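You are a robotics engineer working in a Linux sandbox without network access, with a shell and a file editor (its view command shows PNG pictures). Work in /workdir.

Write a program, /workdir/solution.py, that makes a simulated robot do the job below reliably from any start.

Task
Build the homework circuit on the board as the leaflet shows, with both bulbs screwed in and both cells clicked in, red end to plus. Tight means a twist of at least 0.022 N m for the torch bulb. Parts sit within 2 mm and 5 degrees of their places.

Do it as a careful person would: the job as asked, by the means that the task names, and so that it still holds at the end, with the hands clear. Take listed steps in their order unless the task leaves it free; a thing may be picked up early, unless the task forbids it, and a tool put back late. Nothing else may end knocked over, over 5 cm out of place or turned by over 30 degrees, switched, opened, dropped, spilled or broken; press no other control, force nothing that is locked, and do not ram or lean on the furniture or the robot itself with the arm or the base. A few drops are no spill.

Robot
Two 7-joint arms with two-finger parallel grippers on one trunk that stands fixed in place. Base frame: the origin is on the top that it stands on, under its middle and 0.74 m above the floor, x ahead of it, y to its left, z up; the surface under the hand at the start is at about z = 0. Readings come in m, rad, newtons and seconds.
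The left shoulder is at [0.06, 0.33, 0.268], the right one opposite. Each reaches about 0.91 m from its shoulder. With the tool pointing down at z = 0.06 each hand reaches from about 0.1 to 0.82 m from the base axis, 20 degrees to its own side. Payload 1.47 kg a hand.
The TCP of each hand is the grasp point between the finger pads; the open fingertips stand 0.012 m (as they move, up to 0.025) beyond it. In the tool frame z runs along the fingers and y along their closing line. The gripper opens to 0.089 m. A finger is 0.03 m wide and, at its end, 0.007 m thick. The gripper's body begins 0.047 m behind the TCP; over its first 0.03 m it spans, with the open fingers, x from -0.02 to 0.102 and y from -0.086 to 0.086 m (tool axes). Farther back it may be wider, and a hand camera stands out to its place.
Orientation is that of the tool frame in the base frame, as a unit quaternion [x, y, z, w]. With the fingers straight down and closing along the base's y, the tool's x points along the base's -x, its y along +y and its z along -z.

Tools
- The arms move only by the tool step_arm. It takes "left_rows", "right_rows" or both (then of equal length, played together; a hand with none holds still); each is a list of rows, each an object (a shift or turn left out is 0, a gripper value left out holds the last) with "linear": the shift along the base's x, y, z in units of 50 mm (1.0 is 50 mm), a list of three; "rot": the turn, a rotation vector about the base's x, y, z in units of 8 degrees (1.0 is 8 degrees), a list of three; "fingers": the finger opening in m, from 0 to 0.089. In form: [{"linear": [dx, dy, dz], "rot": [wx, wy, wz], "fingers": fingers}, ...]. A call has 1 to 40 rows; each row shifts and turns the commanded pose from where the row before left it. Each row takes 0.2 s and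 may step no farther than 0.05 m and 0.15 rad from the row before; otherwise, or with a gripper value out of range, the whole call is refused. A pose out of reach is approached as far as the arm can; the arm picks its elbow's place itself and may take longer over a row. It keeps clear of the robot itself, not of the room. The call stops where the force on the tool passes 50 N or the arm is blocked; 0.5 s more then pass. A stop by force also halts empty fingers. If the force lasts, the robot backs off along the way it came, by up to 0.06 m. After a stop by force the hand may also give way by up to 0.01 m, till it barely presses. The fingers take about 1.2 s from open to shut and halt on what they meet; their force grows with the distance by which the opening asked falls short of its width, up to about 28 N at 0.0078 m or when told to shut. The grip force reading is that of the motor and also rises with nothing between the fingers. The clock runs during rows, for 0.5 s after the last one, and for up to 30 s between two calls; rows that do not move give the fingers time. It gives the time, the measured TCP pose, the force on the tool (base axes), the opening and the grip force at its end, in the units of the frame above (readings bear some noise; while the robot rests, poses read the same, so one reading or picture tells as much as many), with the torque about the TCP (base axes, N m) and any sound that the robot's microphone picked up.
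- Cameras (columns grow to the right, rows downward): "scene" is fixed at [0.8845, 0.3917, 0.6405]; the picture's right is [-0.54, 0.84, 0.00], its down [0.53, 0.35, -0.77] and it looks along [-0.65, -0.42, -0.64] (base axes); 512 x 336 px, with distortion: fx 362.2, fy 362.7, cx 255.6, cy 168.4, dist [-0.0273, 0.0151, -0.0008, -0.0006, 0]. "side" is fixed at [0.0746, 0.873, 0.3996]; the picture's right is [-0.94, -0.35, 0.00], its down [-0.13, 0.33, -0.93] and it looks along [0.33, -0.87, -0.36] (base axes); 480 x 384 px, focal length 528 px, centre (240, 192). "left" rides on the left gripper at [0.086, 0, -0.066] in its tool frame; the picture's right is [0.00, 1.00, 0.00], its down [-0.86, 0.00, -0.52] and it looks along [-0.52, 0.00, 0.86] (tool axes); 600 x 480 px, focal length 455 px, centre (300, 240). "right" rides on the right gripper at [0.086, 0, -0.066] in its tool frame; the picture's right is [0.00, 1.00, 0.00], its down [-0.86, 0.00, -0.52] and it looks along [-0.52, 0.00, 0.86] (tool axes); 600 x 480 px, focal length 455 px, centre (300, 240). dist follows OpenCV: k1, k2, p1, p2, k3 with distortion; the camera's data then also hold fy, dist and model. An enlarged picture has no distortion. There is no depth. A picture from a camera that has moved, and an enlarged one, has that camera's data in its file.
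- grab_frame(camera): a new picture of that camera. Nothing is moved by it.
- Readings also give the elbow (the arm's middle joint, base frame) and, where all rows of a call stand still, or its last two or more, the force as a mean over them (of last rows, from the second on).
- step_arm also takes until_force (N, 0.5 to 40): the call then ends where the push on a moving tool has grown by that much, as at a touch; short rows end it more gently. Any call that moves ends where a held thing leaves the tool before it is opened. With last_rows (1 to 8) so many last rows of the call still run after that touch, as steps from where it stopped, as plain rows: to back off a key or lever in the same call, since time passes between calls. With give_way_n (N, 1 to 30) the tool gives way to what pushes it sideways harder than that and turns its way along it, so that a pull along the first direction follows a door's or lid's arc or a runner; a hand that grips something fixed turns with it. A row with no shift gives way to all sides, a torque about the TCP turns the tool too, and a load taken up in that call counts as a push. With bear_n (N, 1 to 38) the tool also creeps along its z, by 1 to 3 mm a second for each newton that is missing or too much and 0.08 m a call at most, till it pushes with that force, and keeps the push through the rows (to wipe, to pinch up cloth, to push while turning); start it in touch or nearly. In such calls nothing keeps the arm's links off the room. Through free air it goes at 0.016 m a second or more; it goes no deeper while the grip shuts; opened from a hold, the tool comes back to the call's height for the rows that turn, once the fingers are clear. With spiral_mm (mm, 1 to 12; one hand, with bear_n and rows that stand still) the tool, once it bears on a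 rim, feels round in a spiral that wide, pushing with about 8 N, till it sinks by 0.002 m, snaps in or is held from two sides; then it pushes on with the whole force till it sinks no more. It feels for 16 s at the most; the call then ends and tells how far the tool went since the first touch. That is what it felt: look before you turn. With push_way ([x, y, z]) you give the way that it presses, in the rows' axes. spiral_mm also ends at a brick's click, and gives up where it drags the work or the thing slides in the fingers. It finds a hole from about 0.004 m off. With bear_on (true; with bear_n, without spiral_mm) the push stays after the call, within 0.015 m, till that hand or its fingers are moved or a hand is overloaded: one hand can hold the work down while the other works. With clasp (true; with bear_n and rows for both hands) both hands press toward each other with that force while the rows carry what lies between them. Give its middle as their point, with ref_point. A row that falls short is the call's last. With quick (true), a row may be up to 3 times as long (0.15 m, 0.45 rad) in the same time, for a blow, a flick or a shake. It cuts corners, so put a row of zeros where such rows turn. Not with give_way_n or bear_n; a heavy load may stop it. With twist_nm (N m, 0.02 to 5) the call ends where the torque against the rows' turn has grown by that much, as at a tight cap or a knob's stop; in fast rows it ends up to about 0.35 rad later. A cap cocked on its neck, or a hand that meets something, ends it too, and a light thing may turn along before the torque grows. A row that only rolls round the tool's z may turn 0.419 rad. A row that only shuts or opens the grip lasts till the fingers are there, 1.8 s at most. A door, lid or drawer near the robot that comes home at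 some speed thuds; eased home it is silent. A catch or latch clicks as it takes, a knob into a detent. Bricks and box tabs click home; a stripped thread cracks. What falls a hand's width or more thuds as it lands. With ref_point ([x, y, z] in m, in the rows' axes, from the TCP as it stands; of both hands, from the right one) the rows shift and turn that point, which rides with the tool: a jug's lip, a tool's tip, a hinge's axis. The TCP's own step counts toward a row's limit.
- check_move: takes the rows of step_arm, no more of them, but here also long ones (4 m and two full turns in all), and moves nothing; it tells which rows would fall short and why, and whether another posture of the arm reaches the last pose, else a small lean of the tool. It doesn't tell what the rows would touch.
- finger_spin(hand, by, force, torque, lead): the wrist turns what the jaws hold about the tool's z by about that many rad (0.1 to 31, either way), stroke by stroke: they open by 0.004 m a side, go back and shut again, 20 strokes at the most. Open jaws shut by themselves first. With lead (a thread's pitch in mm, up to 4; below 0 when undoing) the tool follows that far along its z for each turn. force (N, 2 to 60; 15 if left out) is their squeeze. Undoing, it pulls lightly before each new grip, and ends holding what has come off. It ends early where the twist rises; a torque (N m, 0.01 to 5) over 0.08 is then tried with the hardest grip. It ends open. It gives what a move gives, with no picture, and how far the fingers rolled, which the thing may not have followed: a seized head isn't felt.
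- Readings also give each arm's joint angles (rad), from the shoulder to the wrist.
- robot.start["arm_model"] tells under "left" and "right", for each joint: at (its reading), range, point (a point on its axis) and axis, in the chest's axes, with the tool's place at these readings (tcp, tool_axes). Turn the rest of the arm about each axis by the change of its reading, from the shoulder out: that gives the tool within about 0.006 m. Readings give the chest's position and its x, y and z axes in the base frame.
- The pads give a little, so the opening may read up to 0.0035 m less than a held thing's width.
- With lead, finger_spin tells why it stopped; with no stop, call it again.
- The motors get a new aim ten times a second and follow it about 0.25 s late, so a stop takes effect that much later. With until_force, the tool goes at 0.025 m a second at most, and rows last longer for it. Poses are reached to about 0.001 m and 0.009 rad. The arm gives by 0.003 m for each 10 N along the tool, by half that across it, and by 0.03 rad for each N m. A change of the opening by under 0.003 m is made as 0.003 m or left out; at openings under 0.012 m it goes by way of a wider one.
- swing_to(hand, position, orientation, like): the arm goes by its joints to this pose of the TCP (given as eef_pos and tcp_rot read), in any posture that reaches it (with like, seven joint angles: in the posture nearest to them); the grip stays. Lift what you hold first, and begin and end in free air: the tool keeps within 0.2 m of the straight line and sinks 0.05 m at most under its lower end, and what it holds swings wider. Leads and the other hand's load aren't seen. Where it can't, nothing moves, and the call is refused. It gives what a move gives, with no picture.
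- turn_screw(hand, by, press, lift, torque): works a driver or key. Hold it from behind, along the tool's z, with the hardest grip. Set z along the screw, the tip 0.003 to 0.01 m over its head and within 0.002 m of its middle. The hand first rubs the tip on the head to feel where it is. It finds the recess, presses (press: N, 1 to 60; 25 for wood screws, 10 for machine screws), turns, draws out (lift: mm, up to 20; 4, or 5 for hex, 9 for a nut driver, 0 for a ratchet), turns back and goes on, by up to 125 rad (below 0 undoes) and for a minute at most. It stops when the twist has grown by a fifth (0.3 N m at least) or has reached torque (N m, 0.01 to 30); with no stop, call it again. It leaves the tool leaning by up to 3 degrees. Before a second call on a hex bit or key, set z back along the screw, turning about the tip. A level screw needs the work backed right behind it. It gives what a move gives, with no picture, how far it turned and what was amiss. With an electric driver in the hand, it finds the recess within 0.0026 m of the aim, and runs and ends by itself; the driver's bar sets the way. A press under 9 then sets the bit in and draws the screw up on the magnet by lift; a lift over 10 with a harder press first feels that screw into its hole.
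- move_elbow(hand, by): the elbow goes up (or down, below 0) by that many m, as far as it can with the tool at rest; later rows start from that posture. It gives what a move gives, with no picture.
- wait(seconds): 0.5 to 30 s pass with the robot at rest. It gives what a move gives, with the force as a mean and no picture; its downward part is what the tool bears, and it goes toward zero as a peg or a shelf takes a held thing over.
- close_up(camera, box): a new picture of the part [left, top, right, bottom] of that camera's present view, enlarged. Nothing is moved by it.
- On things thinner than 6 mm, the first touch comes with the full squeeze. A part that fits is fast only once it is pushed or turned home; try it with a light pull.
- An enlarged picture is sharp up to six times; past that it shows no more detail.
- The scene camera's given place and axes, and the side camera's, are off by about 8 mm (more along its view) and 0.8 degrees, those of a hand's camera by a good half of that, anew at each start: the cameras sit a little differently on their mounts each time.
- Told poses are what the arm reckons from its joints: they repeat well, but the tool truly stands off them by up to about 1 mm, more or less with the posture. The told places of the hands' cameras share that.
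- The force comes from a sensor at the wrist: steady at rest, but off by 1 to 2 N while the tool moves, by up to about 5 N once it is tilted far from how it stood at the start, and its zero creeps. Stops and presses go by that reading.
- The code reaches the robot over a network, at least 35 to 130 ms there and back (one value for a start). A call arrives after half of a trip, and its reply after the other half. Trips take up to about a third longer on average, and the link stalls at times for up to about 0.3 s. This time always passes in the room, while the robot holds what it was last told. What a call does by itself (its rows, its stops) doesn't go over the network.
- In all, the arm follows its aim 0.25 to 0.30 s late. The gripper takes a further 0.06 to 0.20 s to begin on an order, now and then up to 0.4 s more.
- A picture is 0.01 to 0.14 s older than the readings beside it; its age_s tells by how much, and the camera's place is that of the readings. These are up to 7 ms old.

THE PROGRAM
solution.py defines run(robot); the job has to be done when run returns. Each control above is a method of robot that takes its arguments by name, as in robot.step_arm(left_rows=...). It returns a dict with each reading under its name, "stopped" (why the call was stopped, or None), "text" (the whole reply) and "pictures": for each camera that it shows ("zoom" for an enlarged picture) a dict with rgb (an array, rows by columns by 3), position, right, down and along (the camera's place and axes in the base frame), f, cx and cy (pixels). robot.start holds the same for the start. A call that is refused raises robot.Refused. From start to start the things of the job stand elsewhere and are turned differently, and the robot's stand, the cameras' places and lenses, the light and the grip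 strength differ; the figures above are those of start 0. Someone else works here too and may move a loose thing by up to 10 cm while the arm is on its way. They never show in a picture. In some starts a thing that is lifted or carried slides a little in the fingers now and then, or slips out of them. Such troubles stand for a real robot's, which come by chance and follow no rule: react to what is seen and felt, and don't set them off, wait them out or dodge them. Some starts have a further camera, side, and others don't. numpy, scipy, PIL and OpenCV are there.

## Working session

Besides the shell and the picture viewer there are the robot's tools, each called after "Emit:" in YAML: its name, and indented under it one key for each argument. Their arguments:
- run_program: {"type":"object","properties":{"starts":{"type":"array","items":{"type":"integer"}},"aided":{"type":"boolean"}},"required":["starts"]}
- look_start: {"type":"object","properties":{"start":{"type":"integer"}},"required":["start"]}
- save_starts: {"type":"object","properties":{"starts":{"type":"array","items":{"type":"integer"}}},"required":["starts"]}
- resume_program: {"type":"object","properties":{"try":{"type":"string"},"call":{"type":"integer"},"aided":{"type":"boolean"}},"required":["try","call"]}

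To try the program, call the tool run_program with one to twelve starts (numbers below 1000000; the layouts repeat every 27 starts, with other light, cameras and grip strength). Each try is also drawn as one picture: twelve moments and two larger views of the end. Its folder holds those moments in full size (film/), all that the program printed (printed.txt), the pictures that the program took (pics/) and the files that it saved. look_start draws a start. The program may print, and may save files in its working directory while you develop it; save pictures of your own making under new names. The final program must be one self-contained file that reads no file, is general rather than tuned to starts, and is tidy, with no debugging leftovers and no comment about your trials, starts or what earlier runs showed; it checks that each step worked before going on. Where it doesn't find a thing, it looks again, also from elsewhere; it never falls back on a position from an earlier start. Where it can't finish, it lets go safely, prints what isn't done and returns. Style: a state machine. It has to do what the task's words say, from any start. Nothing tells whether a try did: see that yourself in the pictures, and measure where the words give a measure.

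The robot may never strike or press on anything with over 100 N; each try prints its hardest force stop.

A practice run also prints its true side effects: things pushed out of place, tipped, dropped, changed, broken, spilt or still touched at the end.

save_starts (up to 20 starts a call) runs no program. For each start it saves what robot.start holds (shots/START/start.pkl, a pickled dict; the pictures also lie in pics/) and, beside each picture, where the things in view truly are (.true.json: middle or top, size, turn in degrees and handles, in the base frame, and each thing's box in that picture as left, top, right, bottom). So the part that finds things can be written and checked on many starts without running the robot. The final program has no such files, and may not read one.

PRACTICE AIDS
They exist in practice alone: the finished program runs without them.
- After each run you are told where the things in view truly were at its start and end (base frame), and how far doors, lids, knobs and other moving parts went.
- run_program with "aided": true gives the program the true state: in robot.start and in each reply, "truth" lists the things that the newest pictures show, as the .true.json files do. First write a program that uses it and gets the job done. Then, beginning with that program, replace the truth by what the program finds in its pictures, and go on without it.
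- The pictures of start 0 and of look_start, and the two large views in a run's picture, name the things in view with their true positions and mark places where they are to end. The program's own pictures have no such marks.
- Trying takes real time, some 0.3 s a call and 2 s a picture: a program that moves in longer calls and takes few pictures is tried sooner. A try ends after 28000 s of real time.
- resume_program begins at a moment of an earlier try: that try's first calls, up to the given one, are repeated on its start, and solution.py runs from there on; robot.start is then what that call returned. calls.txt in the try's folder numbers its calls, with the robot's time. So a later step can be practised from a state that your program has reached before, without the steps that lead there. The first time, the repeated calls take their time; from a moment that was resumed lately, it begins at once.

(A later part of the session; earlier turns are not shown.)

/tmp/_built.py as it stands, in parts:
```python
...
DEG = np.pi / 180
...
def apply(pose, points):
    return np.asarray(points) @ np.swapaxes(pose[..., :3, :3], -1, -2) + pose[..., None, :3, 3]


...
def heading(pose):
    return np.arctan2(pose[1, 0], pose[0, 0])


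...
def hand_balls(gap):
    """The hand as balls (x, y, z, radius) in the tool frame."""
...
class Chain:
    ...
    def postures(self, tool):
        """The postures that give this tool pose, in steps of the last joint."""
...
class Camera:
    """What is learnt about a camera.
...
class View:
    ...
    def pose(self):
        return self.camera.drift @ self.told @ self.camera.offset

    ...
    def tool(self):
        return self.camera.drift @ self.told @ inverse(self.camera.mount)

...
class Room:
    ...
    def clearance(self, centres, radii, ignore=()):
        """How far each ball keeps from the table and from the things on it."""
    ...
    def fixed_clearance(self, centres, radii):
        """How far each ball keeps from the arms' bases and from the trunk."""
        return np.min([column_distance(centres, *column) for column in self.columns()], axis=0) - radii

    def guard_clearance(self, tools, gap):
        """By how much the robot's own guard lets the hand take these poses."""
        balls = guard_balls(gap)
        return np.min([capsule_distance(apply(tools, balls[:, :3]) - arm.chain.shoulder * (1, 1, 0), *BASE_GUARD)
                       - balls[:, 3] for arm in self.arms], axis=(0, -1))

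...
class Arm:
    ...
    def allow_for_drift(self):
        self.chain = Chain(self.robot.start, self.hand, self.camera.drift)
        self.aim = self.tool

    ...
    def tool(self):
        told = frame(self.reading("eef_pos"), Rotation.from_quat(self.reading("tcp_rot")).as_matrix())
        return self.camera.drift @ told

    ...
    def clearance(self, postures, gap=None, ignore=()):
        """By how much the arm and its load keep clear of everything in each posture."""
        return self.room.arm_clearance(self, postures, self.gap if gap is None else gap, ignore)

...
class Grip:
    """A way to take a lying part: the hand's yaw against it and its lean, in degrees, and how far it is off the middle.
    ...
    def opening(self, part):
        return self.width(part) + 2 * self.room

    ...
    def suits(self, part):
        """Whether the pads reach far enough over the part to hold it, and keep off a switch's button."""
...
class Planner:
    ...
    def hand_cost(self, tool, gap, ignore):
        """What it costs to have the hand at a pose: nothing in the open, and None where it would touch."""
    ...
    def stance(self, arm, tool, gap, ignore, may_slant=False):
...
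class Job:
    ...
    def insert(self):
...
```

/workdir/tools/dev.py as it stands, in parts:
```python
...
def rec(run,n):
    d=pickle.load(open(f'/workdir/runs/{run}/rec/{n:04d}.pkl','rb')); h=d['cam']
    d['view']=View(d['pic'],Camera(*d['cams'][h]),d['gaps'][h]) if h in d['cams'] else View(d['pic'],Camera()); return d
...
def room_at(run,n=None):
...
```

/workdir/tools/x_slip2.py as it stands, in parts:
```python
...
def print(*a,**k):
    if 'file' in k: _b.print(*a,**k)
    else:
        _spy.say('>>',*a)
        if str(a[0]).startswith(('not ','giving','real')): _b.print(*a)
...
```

View /workdir/viz/a.png

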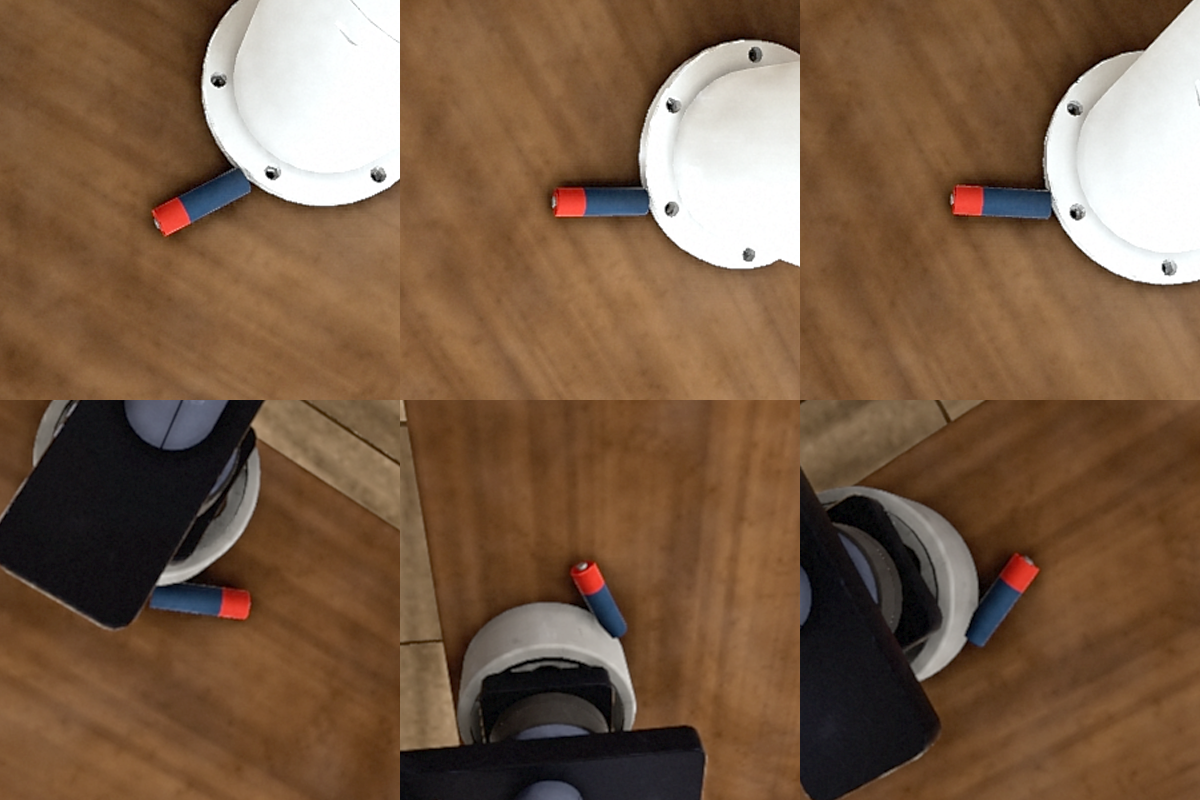

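```bash
cd /workdir && cat > /tmp/s3.py <<'E'
import sys; sys.path.insert(0,'/workdir/tools')
from routes import *
for run,n in (('035_start145',1439),('035_start152',1442)):
    d=rec(run,n); room=room_at(run,n); pl=Planner(room)
    for a in room.arms: a.camera=Camera(*d['cams'][a.hand]); a.allow_for_drift()
    part=[p for p in room.parts if p.kind=='cell' and p.pose[2,3]<.01][0]; print(run,part.pose[:3,3],heading(part.pose)/DEG)
    for yaw in (0,180,90,270):
      for off in (0.011,0.016,0.021,-0.011,-0.016,-0.021):
        s=''
        for lean in (0,24,36,50,60,-24,-36,-50,-60):
            g=Grip(yaw,lean,off,room=.0028); tool=g.tool(part); gap=g.opening(part); b=hand_balls(gap); c=apply(tool,b[:,:3])
            if not g.suits(part): s+='   .  '; continue
            r,f,gu=room.clearance(c,b[:,3],(part,)).min(),room.fixed_clearance(c,b[:,3]).min(),room.guard_clearance(tool,gap)
            if pl.hand_cost(tool,gap,(part,)) is None: k=np.argmin([r,f,gu]); s+=' %s%-4d'%('rfg'[k],min(r,f,gu)*1000)
            else: s+=' OK'+''.join(a.hand[0] if pl.stance(a,tool,gap,(part,),True) else ('?' if len(a.chain.postures(tool)) else '-') for a in room.arms)+' '
        if 'OK' in s or yaw in(0,90): print(yaw,'%6.3f'%off,s)
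E
python /tmp/s3.py
```

```text
035_start145 [ 0.146 -0.354  0.007] -32.106543105536346
0  0.011  g-79  g-40  g-16  g0    r-14  g-98  g-115 g-114 g-103
0  0.016  g-76  g-35  g-11  r1    r-16  g-94  g-112 g-117 g-107
0  0.021  g-73  g-31  g-6   r0    r-19  g-90  g-109 g-119 g-111
0 -0.011  g-80  g-60  g-37  g-19  g-18  g-114 g-115 g-97  f-90 
0 -0.016  g-79  g-64  g-41  g-24  g-22  g-116 g-113 g-92  f-86 
0 -0.021  g-83  g-68  g-46  g-28  g-26  g-117 g-110 f-89  f-81 
180 -0.016  g-29  f-77  g-98  g-118 g-115 OK-r  OK-r  r-15  r-38 
180 -0.021  g-24  f-75  g-94  g-116 g-118 OK-r  OK-r  r-15  r-38 
90  0.011  g-54    .     .     .     .     .     .     .     .  
90  0.016    .     .     .     .     .     .     .     .     .  
90  0.021    .     .     .     .     .     .     .     .     .  
90 -0.011  g-71    .     .     .     .     .     .     .     .  
90 -0.016    .     .     .     .     .     .     .     .     .  
90 -0.021    .     .     .     .     .     .     .     .     .  
035_start152 [0.034 0.054 0.007] 114.70870811453767
0  0.011  f-40  f-20  f-21  f-18  f-17  f-57  f-63  f-70  f-70 
0  0.016  f-35  f-17  f-18  f-15  f-13  f-52  f-61  f-70  f-71 
0  0.021  f-31  f-14  f-14  f-12  f-10  f-48  f-56  f-68  f-71 
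0 -0.011  f-54  f-39  f-31  f-29  f-27  f-61  f-63  f-59  f-53 
0 -0.016  f-57  f-43  f-35  f-31  f-29  f-60  f-61  f-55  f-48 
0 -0.021  f-60  f-48  f-39  f-33  f-31  f-59  f-60  f-51  f-44 
90  0.011  f-45    .     .     .     .     .     .     .     .  
90  0.016    .     .     .     .     .     .     .     .     .  
90  0.021    .     .     .     .     .     .     .     .     .  
90 -0.011  f-28    .     .     .     .     .     .     .     .  
90 -0.016    .     .     .     .     .     .     .     .     .  
90 -0.021    .     .     .     .     .     .     .     .     .  
```

```bash
cd /workdir; ls; wc -l src/*.py; cat build.sh
```

```text
build.sh
pics
runs
shots
solution.py
src
start0
tools
viz
   101 src/a_frames.py
   187 src/b_things.py
   174 src/c_kinematics.py
   133 src/d_views.py
   165 src/e_fit.py
   240 src/f_find.py
   167 src/g_room.py
   256 src/h_arm.py
   325 src/i_plan.py
    82 src/i_shove.py
   166 src/j_scout.py
   377 src/k_job.py
  2373 total
#!/bin/sh
# build.sh [debug [RUN RECNUMBER CALL | - - -] [extra.py]]
cd /workdir; cat src/[a-y]_*.py > solution.py
if [ "$1" = debug ]; then cat tools/debug_tail.py >> solution.py
 if [ -n "$2" ] && [ "$2" != - ]; then echo "_RESUME=('$2',$3,$4)" >> solution.py; else echo "_RESUME=None" >> solution.py; fi
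 [ -n "$5" ] && cat $5 >> solution.py
fi
python -c "import ast;ast.parse(open('solution.py').read())"; wc -l solution.py
```

```bash
cd /workdir; cat src/a_frames.py src/b_things.py
```

```text
"""Builds the homework circuit: blocks onto their pins, cells into their cradles, bulbs into their sockets.

The hand cameras survey the table and are calibrated on the board. A state machine then takes the parts in the
leaflet's order. Each part is looked at before it is gripped, measured in the fingers, pushed home under force
control and checked. Lengths are in m, angles in rad, and a pose is a 4 x 4 matrix in the base frame.
"""
import itertools
from collections import Counter
from contextlib import contextmanager
from dataclasses import dataclass, field

import cv2
import numpy as np
from scipy import ndimage
from scipy.sparse.csgraph import dijkstra
from scipy.spatial.transform import Rotation

# ---------------------------------------------------------------------------------------------------------------------
# Frames
# ---------------------------------------------------------------------------------------------------------------------

DEG = np.pi / 180


def frame(position=(0, 0, 0), rotation=np.eye(3)):
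    pose = np.eye(4)
    pose[:3, :3] = rotation
    pose[:3, 3] = position
    return pose


def shift(x=0.0, y=0.0, z=0.0):
    return frame((x, y, z))


def turn(x=0.0, y=0.0, z=0.0):
    """The turn with this rotation vector."""
    return frame(rotation=cv2.Rodrigues(np.array([x, y, z], float))[0])


def nudge(six):
    """The pose made of a shift and a rotation vector."""
    return shift(*six[:3]) @ turn(*six[3:])


def inverse(pose):
    return np.linalg.inv(pose)


def apply(pose, points):
    return np.asarray(points) @ np.swapaxes(pose[..., :3, :3], -1, -2) + pose[..., None, :3, 3]


def rotation_vector(pose):
    return Rotation.from_matrix(pose[:3, :3]).as_rotvec()


def heading(pose):
    return np.arctan2(pose[1, 0], pose[0, 0])


def close_to(a, b, distance, angle):
    return np.linalg.norm(a[:3, 3] - b[:3, 3]) < distance and np.linalg.norm(rotation_vector(inverse(a) @ b)) < angle


def unit(vectors):
    return vectors / np.maximum(np.linalg.norm(vectors, axis=-1, keepdims=True), 1e-12)


def beside(target, bearing, distance, height):
    return target + (distance * np.cos(bearing), distance * np.sin(bearing), height)


@dataclass
class Box:
    pose: np.ndarray
    half: np.ndarray

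    @classmethod
    def between(cls, low, high):
        low, high = np.array(low), np.array(high)
        return cls(frame((low + high) / 2), abs(high - low) / 2)

    def moved(self, pose):
        return Box(pose @ self.pose, self.half)

    def corners(self):
        return apply(self.pose, np.array(list(itertools.product((-1, 1), repeat=3))) * self.half)

    def distance(self, points):
        beyond = abs((points - self.pose[:3, 3]) @ self.pose[:3, :3]) - self.half
        return np.linalg.norm(np.maximum(beyond, 0), axis=-1) + np.minimum(beyond.max(-1), 0)

    def hides(self, points, eye):
        """Which of the points the box hides from the eye."""
        start = (points - self.pose[:3, 3]) @ self.pose[:3, :3]
        way = unit((eye - points) @ self.pose[:3, :3]) + 1e-12
        a, b = (-self.half - start) / way, (self.half - start) / way
        return np.maximum(a, b).min(-1) > np.maximum(np.minimum(a, b).max(-1), 0) + 2e-4


# ---------------------------------------------------------------------------------------------------------------------
# The board and the parts
# ---------------------------------------------------------------------------------------------------------------------
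# The board's frame lies in the middle of its top, with x toward the cradles. A part's frame lies in the middle of its
# body or its glass, with x along it: toward a cell's red end and toward a bulb's thread.

BOARD_TOP = 0.012
BOARD_HALF = np.array([0.1, 0.135])
PITCH = 0.07
STRIP_WIDTH = 0.006
STRIP_LENGTH = 0.021
PIN_SIZE = (0.002, 0.01)
CRADLES = ((0.07, 0.0), (0.07, 0.07))
CRADLE_BOXES = [Box.between((x - 0.0095, y - 0.0295, 0), (x + 0.0095, y + 0.0295, 0.0155)) for x, y in CRADLES]
CRADLE_WALLS = [Box.between((x - 0.0085, y + end * 0.026, 0), (x + 0.0085, y + end * 0.0295, 0.016))
                for x, y in CRADLES for end in (-1, 1)]
BLOCK_HALF = np.array([0.025, 0.009, 0.008])
CELL_RADIUS = 0.007
GLASS_RADIUS = 0.0075
BULB_FOOT = 0.0203
SOCKET_RIM = 0.018
RACK_FLOOR = 0.005


def board_strips():
    """The node and the direction of each brass strip."""
    nodes = [np.array([i, j, 0]) * PITCH for i in (-1, 0, 1) for j in (-1.5, -0.5, 0.5, 1.5)]
    for node, other in itertools.permutations(nodes, 2):
        middle = (node + other)[:2] / 2
        if np.linalg.norm(other - node) < 1.1 * PITCH and not any(np.allclose(middle, place) for place in CRADLES):
            yield node, unit(other - node)


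STRIPS = list(board_strips())
PINS = np.array([(node + 0.018 * way)[:2] for node, way in STRIPS])


@dataclass
class Solid:
    """A convex piece of one colour."""
    colour: str
    points: np.ndarray

    def __post_init__(self):
        self.box = Box.between(self.points.min(0), self.points.max(0))


def rod(colour, axis, profile, centre=(0, 0, 0)):
    """A solid of revolution about a part's axis; the profile lists (place along the axis, radius)."""
    rings = [(along, radius * np.cos(a), radius * np.sin(a))
             for along, radius in profile for a in np.arange(0, 360, 15) * DEG]
    return Solid(colour, np.roll(rings, axis, axis=1) + centre)


def block(colour, *fittings):
    eyelets = [rod("brass", 2, [(BLOCK_HALF[2], 0.0042)], (x, 0, 0)) for x in (-0.017, 0.017)]
    return [Solid(colour, Box(np.eye(4), BLOCK_HALF).corners()), *fittings, *eyelets]


SOLIDS = {
    "switch": block("red", rod("pale", 2, [(0.008, 0.0075), (0.011, 0.0075)]),
                    rod("pale", 2, [(0.011, 0.005), (0.018, 0.005), (0.019, 0.0045)])),
    "resistor": block("green", rod("pale", 0, [(-0.009, 0.0032), (0.009, 0.0032)], (0, 0, 0.0114))),
    "holder": block("yellow", rod("brass", 2, [(0.008, 0.007), (SOCKET_RIM, 0.007)])),
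    "link": block("blue"),
    "cell": [rod("blue", 0, [(-0.025, CELL_RADIUS), (0.0098, CELL_RADIUS)]),
             rod("red", 0, [(0.0098, 0.0072), (0.023, 0.0072)])],
    "bulb": [rod("pale", 0, [(-0.0087, 0.0045), (-0.008, 0.0062), (-0.0068, 0.0072), (-0.005, GLASS_RADIUS),
                             (0.005, GLASS_RADIUS), (0.009, 0.0048)]),
             rod("pale", 0, [(0.009, 0.0045), (0.0194, 0.0045), (BULB_FOOT, 0.0036)])],
}
ROUND = ("cell", "bulb")

# The points of each part that the pads may meet.
BODIES = {kind: np.concatenate([solid.points for solid in solids]) for kind, solids in SOLIDS.items()}
BODIES["cell"] = rod("blue", 0, [(-0.025, CELL_RADIUS), (0.025, CELL_RADIUS)]).points


def extent(kind):
    """The box round a part, in its own frame."""
    return Box.between(BODIES[kind].min(0), BODIES[kind].max(0))


def covering_balls(kind, pose):
    """Balls (x, y, z, radius) that cover a part at this pose."""
    span = extent(kind)
    radius = span.half[1:].max()
    centres = [(x, 0, 0) for x in np.linspace(-1, 1, 5) * (span.half[0] - 0.7 * radius)]
    return np.insert(apply(pose @ span.pose, centres), 3, radius, axis=1)


def resting(kind, pose):
    """The pose moved up or down till the part touches the table."""
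    return shift(z=-apply(pose, BODIES[kind])[:, 2].min()) @ pose


def lyings(kind):
    """How a part may lie on the table: the right way up, on its ends, on its sides, upside down."""
    if kind == "bulb":
        return [shift(z=0.0072) @ turn(y=-3 * DEG)]
    rolls = () if kind == "cell" else (90, -90, 180)
    turns = [turn(y=pitch * DEG) for pitch in (0, 90, -90)] + [turn(x=roll * DEG) for roll in rolls]
    return [resting(kind, pose) for pose in turns]


LYINGS = {kind: lyings(kind) for kind in SOLIDS}


@dataclass(eq=False)
class Part:
    kind: str
    pose: np.ndarray

    def boxes(self):
        return [solid.box.moved(self.pose) for solid in SOLIDS[self.kind] if solid.box.half.min() > 1e-4]

    @property
    def lying(self):
        """The way to lie on the table that is nearest to how the part lies."""
        return max(LYINGS[self.kind], key=lambda lying: lying[2, :3] @ self.pose[2, :3])

    @property
    def tipped(self):
        return self.lying is not LYINGS[self.kind][0]

    @property
    def raised(self):
        return (self.pose - self.lying)[2, 3] > 0.65 * RACK_FLOOR

    @property
    def bed(self):
        """The frame of what the part lies on, at the part's middle. A bulb's is level, however the bulb is tilted."""
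        bed = turn(z=heading(self.pose)) if self.kind == "bulb" else self.pose @ inverse(self.lying)
        return frame(self.pose[:3, 3], bed[:3, :3])

    def laying(self):
        """The way in which the part gets onto the table if it is laid there as it lies on its bed."""
        return resting(self.kind, inverse(self.bed) @ self.pose)

    def body(self):
        return apply(self.pose, BODIES[self.kind])

    def flattened(self):
        """The part's pose if it lay flat on the table."""
        return shift(*self.pose[:2, 3]) @ turn(z=heading(self.pose @ inverse(self.lying))) @ self.lying

    def lies_flat(self):
        """Whether the part lies about flat on the table, or seems to lie even lower."""
        span, flat = extent(self.kind), self.flattened()
        pose = shift(z=max((flat - self.pose)[2, 3], 0)) @ self.pose
        return abs(span.moved(flat).corners() - span.moved(pose).corners()).max() < 0.0025


@dataclass(eq=False)
class Slot:
    """A place of the circuit.

    It has the leaflet's step, its part's final pose in the board's frame, and the height above that pose at which the
    part comes to rest before it is clicked or screwed home.
    """
    step: int
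    kind: str
    pose: np.ndarray
    entry: float = 0.0
    part: Part = None
    done: bool = False

    def __str__(self):
        return f"the {self.kind} at ({self.pose[0, 3]:.3f}, {self.pose[1, 3]:.3f}) on the board"


def circuit():
    """The places in the order of the leaflet's steps."""
    along_x, along_y = np.eye(4), turn(z=-90 * DEG)
    blocks = [(2, "switch", 0.07, -0.07, along_y), (2, "resistor", -0.035, -0.035, along_x),
              (2, "holder", 0, 0, along_y), (2, "holder", -0.07, 0, along_y),
              (3, "link", 0.035, 0.105, along_x), (3, "link", 0, 0.07, along_y), (3, "link", -0.035, 0.035, along_x),
              (3, "link", 0, -0.07, along_y), (3, "link", 0.035, -0.105, along_x)]
    return ([Slot(step, kind, shift(x, y, BLOCK_HALF[2]) @ way) for step, kind, x, y, way in blocks]
            + [Slot(4, "cell", shift(x, y, 0.011) @ along_y, 0.0055) for x, y in CRADLES]
            + [Slot(4, "bulb", shift(x, y, 0.016 + BULB_FOOT) @ turn(y=90 * DEG), 0.004)
               for _, kind, x, y, _ in blocks if kind == "holder"])


NEEDED = Counter(slot.kind for slot in circuit())
```

```bash
cd /workdir; cat src/c_kinematics.py src/d_views.py src/e_fit.py
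```

```text
# ---------------------------------------------------------------------------------------------------------------------
# Kinematics
# ---------------------------------------------------------------------------------------------------------------------

TOOL_DOWN = turn(y=np.pi)
CAMERA_MOUNT = shift(0.0865, 0, -0.0661) @ turn(z=90 * DEG) @ turn(x=-31.14 * DEG)
WIDE_OPEN = 0.089

# Balls (x, y, z from the shoulder, radius) over the right arm's second to sixth link in the zero posture.
# The left arm is its mirror image.
LINK_BALLS = (
    [(0, 0, 0, 0.055), (0, 0.045, 0, 0.052), (0, 0.085, 0, 0.053), (0, 0.088, 0.06, 0.05), (0, 0.085, 0.125, 0.052),
     (0, 0.04, 0.125, 0.05), (0, 0, 0.125, 0.05), (0, 0, 0.18, 0.048)],
    [(0.008, 0, 0.235, 0.05), (0.052, 0.025, 0.293, 0.05), (0.052, -0.02, 0.293, 0.05)],
    [(0.052, -0.072, 0.293, 0.05), (0.015, -0.072, 0.34, 0.048), (-0.025, -0.07, 0.38, 0.05),
     (-0.025, -0.025, 0.38, 0.048), (-0.025, 0.01, 0.38, 0.046), (-0.025, 0, 0.43, 0.046)],
    [(-0.025, 0, 0.475, 0.045), (-0.025, -0.015, 0.525, 0.045), (-0.025, -0.045, 0.58, 0.042),
     (-0.025, -0.045, 0.636, 0.046)],
    [(-0.025, 0.02, 0.636, 0.047), (-0.065, 0, 0.636, 0.046)])
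UPPER_ARM, LOWER_ARM = slice(0, 8), slice(19, None)


def fingertip(gap):
    """How far the fingertips stand beyond the TCP."""
    return np.interp(gap, (0, 0.018, 0.032, 0.05, 0.089), (0.0246, 0.0252, 0.0248, 0.023, 0.0123))


def finger_boxes(gap):
    tip = fingertip(gap)
    steps = ((tip, tip - 0.012, 0.007), (tip - 0.012, tip - 0.04, 0.013), (tip - 0.04, tip - 0.075, 0.022))
    return [Box.between((-0.0155, side * gap / 2, far), (0.0155, side * (gap / 2 + thick), near))
            for side in (-1, 1) for far, near, thick in steps]


def hand_balls(gap):
    """The hand as balls (x, y, z, radius) in the tool frame."""
    tip = fingertip(gap)
    knuckle = np.array([gap / 2 + 0.009, tip - 0.047])
    crank = np.array([0.04 + 0.36 * gap, -0.04 - 0.3 * gap])
    balls = []
    for side in (-1, 1):
        balls += [(x, side * (gap / 2 + 0.0035), tip - z, 0.0035)
                  for x in (-0.0125, -0.006, 0, 0.006, 0.0125) for z in (0.003, 0.01)]
        balls += [(x, side * (gap / 2 + 0.0065), tip - z, 0.0065)
                  for x in (-0.0095, 0, 0.0095) for z in (0.018, 0.028, 0.038)]
        balls += [(x, side * y, z, 0.012) for x in (-0.007, 0.007) for y, z in np.linspace(knuckle, crank, 4)]
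        balls += [(0, side * 0.026, z, radius) for z, radius in ((-0.072, 0.028), (-0.1, 0.031), (-0.13, 0.035))]
    balls += [(0, 0, z, 0.043) for z in (-0.155, -0.185, -0.215, -0.25, -0.28)]
    balls += [(-0.04, 0, -0.09, 0.021), (-0.04, 0, -0.108, 0.021)]
    balls += [(0.095, 0, -0.079, 0.022), (0.072, 0, -0.095, 0.018), (0.048, 0, -0.11, 0.018)]
    return np.array(balls)


def finger_ends(tool, gap):
    """Points in the fingers' last centimetre."""
    balls = hand_balls(gap)
    return apply(tool, balls[balls[:, 3] < 0.005, :3])


def guard_balls(gap):
    """The coarser balls by which the robot keeps its hand off the arms' bases."""
    pairs = ((gap / 2 - 0.002, 0.0136, 0.019), (0.048 + 0.25 * gap, -0.046, 0.013))
    return np.array([(0, side * y, z, radius) for side in (-1, 1) for y, z, radius in pairs]
                    + [(0.077, 0, -0.0845, 0.032), (0.01, 0, -0.113, 0.068)])


def angle_about(axis, a, b):
    """The turn about the axis that takes direction a toward direction b."""
    return np.arctan2(np.cross(a, b) @ axis, (a * b).sum(-1) - (a @ axis) * (b @ axis))


def two_turns(outer, inner, a, b, sign):
    """The turns about two axes at right angles that take vector a to vector b."""
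    along_outer, along_inner = b @ outer, a @ inner
    rest = (a * a).sum(-1) - along_outer ** 2 - along_inner ** 2
    across = sign * np.sqrt(np.where(rest >= 0, rest, np.nan))
    middle = (along_outer[:, None] * outer + along_inner[:, None] * inner
              + across[:, None] * np.cross(outer, inner))
    return angle_about(outer, middle, b), angle_about(inner, a, middle)


def crossing(point_a, axis_a, point_b, axis_b):
    along = np.linalg.lstsq(np.stack([axis_a, -axis_b], 1), point_b - point_a, rcond=None)[0]
    return point_a + along[0] * axis_a


class Chain:
    """The seven joints of one arm, reckoned from the posture in which they all read zero."""

    def __init__(self, start, hand, drift):
        model = start["arm_model"][hand]
        chest = drift @ frame(start["chest position"], np.array(start["chest axes"]).T)
        self.low, self.high = np.array(model["range"]).T
        self.set_axes(apply(chest, model["point"]), unit(np.array(model["axis"]) @ chest[:3, :3].T))
        back = self.links(-np.array(model["at"]))
        self.tool = back[6] @ chest @ frame(model["tcp"], np.array(model["tool_axes"]).T)
        self.set_axes(apply(back, self.points[:, None])[:, 0], (back[:, :3, :3] @ self.axes[..., None])[..., 0])
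        self.shoulder = crossing(self.points[0], self.axes[0], self.points[1], self.axes[1])
        self.wrist = crossing(self.points[4], self.axes[4], self.points[5], self.axes[5])
        self.elbow = self.points[3] + self.axes[3] * ((self.shoulder - self.points[3]) @ self.axes[3])
        self.link_balls = [np.array(balls) * (1, -np.sign(self.shoulder[1]), 1, 1) for balls in LINK_BALLS]

    def set_axes(self, points, axes):
        self.points, self.axes = points, axes
        self.twists = np.zeros((7, 4, 4))
        self.twists[:, :3, :3] = np.cross(np.eye(3), axes[:, None])
        self.twists[:, :3, 3] = np.cross(points, axes)

    def joint(self, index, angle):
        twist, angle = self.twists[index], np.asarray(angle)[..., None, None]
        return np.eye(4) + np.sin(angle) * twist + (1 - np.cos(angle)) * (twist @ twist)

    def links(self, postures):
        """How each link has moved from the zero posture; the first index is the link."""
        return np.array(list(itertools.accumulate((self.joint(i, postures[..., i]) for i in range(7)), np.matmul)))

    def tool_pose(self, postures):
        return self.links(postures)[6] @ self.tool

    def postures(self, tool):
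        """The postures that give this tool pose, in steps of the last joint."""
        rolls = np.arange(-170, 171, 5) * DEG
        roll = np.tile(rolls, 4)
        wrist_sign = np.repeat((1, -1, 1, -1), len(rolls))
        shoulder_sign = np.repeat((1, 1, -1, -1), len(rolls))
        sixth = tool @ inverse(self.tool) @ self.joint(6, -roll)
        span = apply(inverse(sixth), [self.shoulder])[:, 0] - self.wrist
        upper, fore = self.shoulder - self.elbow, self.wrist - self.elbow
        cosine = (upper @ upper + fore @ fore - (span * span).sum(-1)) / (2 * np.sqrt((upper @ upper) * (fore @ fore)))
        bend = angle_about(self.axes[3], fore, upper) - np.arccos(np.where(abs(cosine) <= 1, cosine, np.nan))
        target = apply(self.joint(3, -bend), [self.shoulder])[:, 0] - self.wrist
        q5, q6 = two_turns(self.axes[4], self.axes[5], span, target, wrist_sign)
        third = (sixth @ self.joint(5, -q6) @ self.joint(4, -q5) @ self.joint(3, -bend))[:, :3, :3]
        q1, q2 = two_turns(self.axes[0], self.axes[1], np.tile(self.axes[2], (len(roll), 1)), third @ self.axes[2],
                           shoulder_sign)
        rest = (self.joint(1, -q2) @ self.joint(0, -q1))[:, :3, :3] @ third
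        q3 = angle_about(self.axes[2], self.axes[1], rest @ self.axes[1])
        found = (np.stack([q1, q2, q3, bend, q5, q6, roll], 1) - self.low) % (2 * np.pi) + self.low
        return found[self.allows(found)]

    def allows(self, postures):
        return ((postures > self.low + 0.06) & (postures < self.high - 0.06)).all(-1)

    def along(self, posture, tools):
        """The postures that take the tool through these poses with the least movement, as far as it gets."""
        found = [posture]
        for tool in tools:
            for _ in range(4):
                links = self.links(posture)
                now = links[6] @ self.tool
                miss = np.append((tool - now)[:3, 3], rotation_vector(tool @ inverse(now)))
                axes = (links[:, :3, :3] @ self.axes[..., None])[..., 0]
                levers = now[:3, 3] - apply(links, self.points[:, None])[:, 0]
                posture = posture + np.linalg.lstsq(np.hstack([np.cross(axes, levers), axes]).T, miss, rcond=None)[0]
            if abs(miss).max() > 0.001 or abs(posture - found[-1]).max() > 0.7 or not self.allows(posture):
                break
            found.append(posture)
        return np.array(found)

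    def strain(self, postures):
        """How awkward postures are: twisted, stretched or near a joint's stop."""
        room = np.minimum(postures - self.low, self.high - postures)
        return (0.5 * postures[..., 2] ** 2 + 0.25 * postures[..., 4] ** 2
                + 12 * (np.maximum(0.45 - room, 0) ** 2).sum(-1) + 6 * np.maximum(1.0 - postures[..., 3], 0) ** 2
                + np.maximum(-postures[..., 5], 0))

    def balls(self, postures, in_hand):
        """Centres and radii of balls that cover the moving links and what rides on the tool."""
        links = self.links(postures)
        centres = [apply(link, balls[:, :3] + self.shoulder) for link, balls in zip(links[1:], self.link_balls)]
        centres.append(apply(links[6] @ self.tool, in_hand[:, :3]))
        return np.concatenate(centres, -2), np.concatenate([*self.link_balls, in_hand])[:, 3]


# ---------------------------------------------------------------------------------------------------------------------
# Pictures and the board in them
# ---------------------------------------------------------------------------------------------------------------------


@dataclass
class Camera:
    """What is learnt about a camera.

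    The mount is its told pose on the tool and the offset is how it sits off that pose. The drift is how far its arm
    stands off all told poses, and the gains balance its colours.
    """
    offset: np.ndarray = field(default_factory=np.eye(4).copy)
    gains: np.ndarray = field(default_factory=np.ones(3, np.float32).copy)
    mount: np.ndarray = field(default_factory=CAMERA_MOUNT.copy)
    drift: np.ndarray = field(default_factory=np.eye(4).copy)
    readings: int = 0

    def note_mount(self, mount):
        self.readings += 1
        self.mount[:3, 3] += (mount - self.mount)[:3, 3] / self.readings


class View:
    def __init__(self, picture, camera, gap=None):
        self.rgb = np.asarray(picture["rgb"], np.uint8)
        self.told = frame(picture["position"], np.array([picture["right"], picture["down"], picture["along"]]).T)
        self.told[:3, :3] = Rotation.from_matrix(self.told[:3, :3]).as_matrix()
        self.lens = np.diag([picture["f"], picture["f"], 1.0])
        self.lens[:2, 2] = picture["cx"] - 0.5, picture["cy"] - 0.5
        self.size = np.array(self.rgb.shape[1::-1])
        self.camera, self.gap = camera, gap

    @property
    def pose(self):
        return self.camera.drift @ self.told @ self.camera.offset

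    @property
    def eye(self):
        return self.pose[:3, 3]

    @property
    def tool(self):
        return self.camera.drift @ self.told @ inverse(self.camera.mount)

    def fingers(self):
        return [] if self.gap is None else [box.moved(self.tool) for box in finger_boxes(self.gap)]

    def colours(self):
        return self.rgb * self.camera.gains

    def project(self, points, pose=None):
        pose = self.pose if pose is None else pose
        rays = (points - pose[:3, 3]) @ pose[:3, :3] @ self.lens.T
        return rays[..., :2] / np.maximum(rays[..., 2:], 1e-4)

    def pixels(self, length, pose):
        """How many pixels a length spans at a thing's distance."""
        return length * self.lens[0, 0] / np.linalg.norm(pose[:3, 3] - self.eye)

    def shows(self, pixels, border=0):
        return ((pixels >= border) & (pixels <= self.size - 1 - border)).all(-1)

    def at(self, pixels):
        """The colours at those of the pixels that lie in the picture."""
        columns, rows = np.round(pixels[self.shows(pixels)]).astype(int).T
        return self.rgb[rows, columns].astype(np.float32)

    def on_level(self, pixels, height):
        """The points at this height that the pixels show."""
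        rays = np.insert(np.asarray(pixels, float), 2, 1, axis=-1) @ inverse(self.lens).T @ self.pose[:3, :3].T
        return self.eye + rays * (height - self.eye[2]) / np.minimum(rays[..., 2:], -1e-6)

    def plan(self, image, origin, step, shape, height, blank=0):
        """The image laid onto a level grid whose rows run along x and whose columns run along y."""
        grid = np.array([[0, step, origin[0]], [step, 0, origin[1]], [0, 0, height], [0, 0, 1]])
        warp = self.lens @ (inverse(self.pose) @ grid)[:3]
        flat = cv2.warpPerspective(image, warp, tuple(shape[::-1]), flags=cv2.INTER_LINEAR | cv2.WARP_INVERSE_MAP,
                                   borderValue=blank)
        flat[np.add.outer(np.arange(shape[0]) * warp[2, 1], np.arange(shape[1]) * warp[2, 0]) < -warp[2, 2]] = blank
        return flat


def silhouettes(view, boxes, margin):
    mask = np.zeros(view.rgb.shape[:2], np.uint8)
    for box in boxes:
        corners = Box(box.pose, box.half + margin).corners()
        if ((corners - view.eye) @ view.pose[:3, 2]).min() > 0.01:
            cv2.fillConvexPoly(mask, cv2.convexHull(np.round(view.project(corners)).astype(np.int32)), 1)
    return mask > 0


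def board_template(step, yaw):
    """The board as its blue light shows it, on a grid like that of View.plan."""
    fine = step / 3
    image = np.full((3 * (2 * int(0.175 / step) + 1),) * 2, 0.15, np.float32)

    def paint(box, value):
        corners = box.moved(turn(z=yaw)).corners()[:, 1::-1] / fine + (len(image) - 1) / 2
        cv2.fillConvexPoly(image, cv2.convexHull(np.round(corners).astype(np.int32)), value)

    paint(Box(np.eye(4), np.append(BOARD_HALF, 0)), 1.0)
    for node, way in STRIPS:
        across = np.cross((0, 0, 1), way) * STRIP_WIDTH / 2
        paint(Box.between(node - across, node + way * STRIP_LENGTH + across), 0.2)
    for box in CRADLE_BOXES:
        paint(box, 0.0)
    return cv2.resize(image, None, fx=1 / 3, fy=1 / 3, interpolation=cv2.INTER_AREA)


def find_board(view, near=None):
    """The board's rough pose in a view and how well it matches, searched everywhere or near a known pose."""
    level = BOARD_TOP if near is None else near[2, 3]
    if near is None:
        step, origin, span, yaws = 0.004, np.array([-0.15, -1.0]), (1.1, 2.0), np.arange(-180, 180, 4) * DEG
    else:
        step, origin, span, yaws = 0.002, near[:2, 3] - 0.24, (0.48, 0.48), heading(near) + np.arange(-6, 7) * DEG
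    flat = view.plan(view.rgb[..., 2].astype(np.float32), origin, step, (np.array(span) / step).astype(int), level)

    def detail(image):
        return image - cv2.GaussianBlur(image, None, 0.012 / step)

    flat, best = detail(flat), (None, -1.0)
    flat[::2, ::2] += 0.5
    for yaw in yaws:
        template = detail(board_template(step, yaw))
        _, score, _, corner = cv2.minMaxLoc(cv2.matchTemplate(flat, template, cv2.TM_CCOEFF_NORMED))
        if score > best[1]:
            x, y = origin + (np.array(corner[::-1]) + len(template) // 2) * step
            best = (shift(x, y, level) @ turn(z=yaw), score)
    return best


# ---------------------------------------------------------------------------------------------------------------------
# Fitting shapes to the edges in pictures
# ---------------------------------------------------------------------------------------------------------------------

EDGE_STEP = 0.5

# How far a hand's camera may sit off its mount, an arm off all its told poses, and the hand off a single one.
MOUNT_SPREAD = [0.0035, 0.0035, 0.007] + [0.4 * DEG] * 3
DRIFT_SPREAD = [0.0015] * 2
HAND_SPREAD = [0.0005] * 3 + [0.15 * DEG] * 3


@dataclass
class Edges:
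    """Points of a model, and the lines in a view on which they were found."""
    view: View
    points: np.ndarray
    normals: np.ndarray
    lines: np.ndarray
    sought: int

    def misses(self, pose, camera=None):
        return (self.view.project(apply(pose, self.points), camera) * self.normals).sum(-1) - self.lines


def seek_edges(view, pose, points, tangents, inward, reach, strength, hiders=()):
    """Looks across the model's edges, as far as the reach, for the strongest step in the picture."""
    places = apply(pose, points)
    pixels = view.project(places)
    along = unit(view.project(apply(pose, points + 1e-4 * tangents)) - pixels)
    normals = along[:, ::-1] * (1, -1)
    normals *= np.where(((view.project(apply(pose, inward)) - pixels) * normals).sum(-1) > 0, -1, 1)[:, None]
    radius = int(max(2.0, view.pixels(reach, pose)) / EDGE_STEP) + 8
    seen = view.shows(pixels, 5)
    for box in [*view.fingers(), *hiders]:
        seen &= ~box.hides(places, view.eye)
    points, pixels, normals = points[seen], pixels[seen], normals[seen]
    if not seen.any():
        return Edges(view, points, normals, np.zeros(0), 0)
    offsets = np.arange(-radius, radius + 1) * EDGE_STEP
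    across = (pixels[:, None] + offsets[:, None] * normals[:, None]).astype(np.float32)
    aside = (normals[:, None, ::-1] * (1, -1)).astype(np.float32)
    profile = sum(cv2.remap(view.rgb, across + k * aside, None, cv2.INTER_LINEAR, borderMode=cv2.BORDER_REPLICATE)
                  .astype(np.float32) for k in (-1, 0, 1)) / 3 * view.camera.gains
    steps = strength(profile) * np.exp(-0.7 * (offsets / (radius * EDGE_STEP)) ** 2)
    peak = steps[:, 7:-7].argmax(1) + 7
    before, best, after = (steps[np.arange(len(peak)), peak + k] for k in (-1, 0, 1))
    found = (best > 1) & (best >= np.maximum(before, after))
    offset = offsets[peak] + EDGE_STEP * 0.5 * (before - after) / np.minimum(before - 2 * best + after, -1e-6)
    return Edges(view, points[found], normals[found], ((pixels * normals).sum(-1) + offset)[found], len(points))


def slope(profile):
    return ndimage.gaussian_filter1d(profile, 1.5, axis=1, order=1) / EDGE_STEP


def solve(misses, start, spread, scale, weight):
    """Robust least squares for unknowns that are expected within the spread about zero."""
    unknowns = np.array(start, float)
    for _ in range(5):
        miss = misses(unknowns)
        if not len(miss):
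            break
        slopes = np.stack([(misses(unknowns + step) - miss) / 1e-6 for step in np.eye(len(unknowns)) * 1e-6], 1)
        weights = weight / (1 + (miss / scale) ** 2) ** 2
        firmness = 1 / np.asarray(spread) ** 2
        unknowns -= np.linalg.solve((slopes.T * weights) @ slopes + np.diag(firmness),
                                    (slopes.T * weights) @ miss + firmness * unknowns)
    return unknowns


@dataclass
class Fit:
    pose: np.ndarray
    edges: list

    def hits(self):
        return np.array([(abs(edges.misses(self.pose)) < max(1.5, edges.view.pixels(0.0004, self.pose))).sum()
                         for edges in self.edges])

    def shares(self):
        return self.hits() / np.maximum([edges.sought for edges in self.edges], 20)

    @property
    def share(self):
        """How much of what should be in sight was found where it should be."""
        return self.hits().sum() / max(sum(edges.sought for edges in self.edges), 20)


def settle(seek, views, pose, spread, reaches):
    """Moves a pose, within the spread along and about its own axes, till the model lies on the views' edges."""
    unknowns, found = np.zeros(6), []
    for reach in reaches:
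        found = [seek(view, pose @ nudge(unknowns), reach) for view in views]
        pixels = max(view.pixels(reach, pose) for view in views)

        def misses(trial):
            moved = pose @ nudge(trial)
            return np.concatenate([edges.misses(moved) for edges in found])

        count = sum(len(edges.lines) for edges in found)
        unknowns = solve(misses, unknowns, spread, max(pixels, 1.5), 100 / max(count, 100))
    return Fit(pose @ nudge(unknowns), found)


def strip_edges():
    """Points on the strips' long edges, with the edge's direction and a point inside."""
    return np.array([(node + along * way + side * STRIP_WIDTH / 2 * np.cross((0, 0, 1), way), way, node + along * way)
                     for node, way in STRIPS for along in np.linspace(0.007, 0.014, 4) for side in (-1, 1)])


STRIP_EDGES = np.swapaxes(strip_edges(), 0, 1)


def fit_board(view, pose, spread, reaches, hiders=()):
    hiders = [*hiders, *(box.moved(pose) for box in CRADLE_BOXES)]

    def brass_to_board(profile):
        return slope(profile[..., 2]) / (0.04 * profile[..., 2].max(1, keepdims=True) + 2)

    def seek(view, pose, reach):
        return seek_edges(view, pose, *STRIP_EDGES, reach, brass_to_board, hiders)

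    return settle(seek, [view], pose, spread, reaches)


def sight_board(view, rough):
    """The board's fit in a far view, where it may show well off the rough pose, or None."""
    matches = [find_board(view, shift(z=lift) @ rough) for lift in (-0.014, 0, 0.014)]
    pose, score = max(matches, key=lambda match: match[1])
    fit = fit_board(view, pose, [0.005] * 3 + [0.02] * 3, (0.005, 0.003, 0.002))
    return fit if score > 0.4 and fit.share > 0.7 else None


def calibrate(fits):
    """Finds the board's pose, and each camera's offset, drift and colour balance, from fits of the board."""
    found = [fit.edges[0] for fit in fits]
    cameras = list({id(edges.view.camera): edges.view.camera for edges in found}.values())
    middle = shift(*np.median([fit.pose[:2, 3] for fit in fits], axis=0), BOARD_TOP) @ turn(z=heading(fits[0].pose))

    def misses(unknowns):
        place, mounts, hands = np.split(unknowns, [3, 3 + 8 * len(cameras)])
        board = middle @ shift(*place[:2]) @ turn(z=place[2])
        for camera, eight in zip(cameras, mounts.reshape(-1, 8)):
            camera.offset, camera.drift = nudge(eight[:6]), shift(*eight[6:])
        tools = [edges.view.tool @ nudge(six) for edges, six in zip(found, hands.reshape(-1, 6))]
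        return np.concatenate([edges.misses(board, tool @ edges.view.camera.mount @ edges.view.camera.offset)
                               for edges, tool in zip(found, tools)])

    spread = [0.1] * 3 + (MOUNT_SPREAD + DRIFT_SPREAD) * len(cameras) + HAND_SPREAD * len(found)
    unknowns = np.zeros(len(spread))
    for scale in (50, 1.5):
        unknowns = solve(misses, unknowns, spread, scale, 4)
    misses(unknowns)
    if abs(unknowns / spread).max() > 7:
        raise Trouble("the views of the board disagree")
    board = middle @ shift(*unknowns[:2]) @ turn(z=unknowns[2])
    bare = apply(board, [(x, y, 0) for x in (-0.035, 0.035) for y in (-0.07, 0, 0.07)])
    for camera in cameras:
        views = [edges.view for edges in found if edges.view.camera is camera]
        tints = np.concatenate([view.at(view.project(bare)) for view in views])
        camera.gains = (1 / np.median(tints / tints[:, 1:2].clip(1), axis=0)).astype(np.float32)
    return board
```

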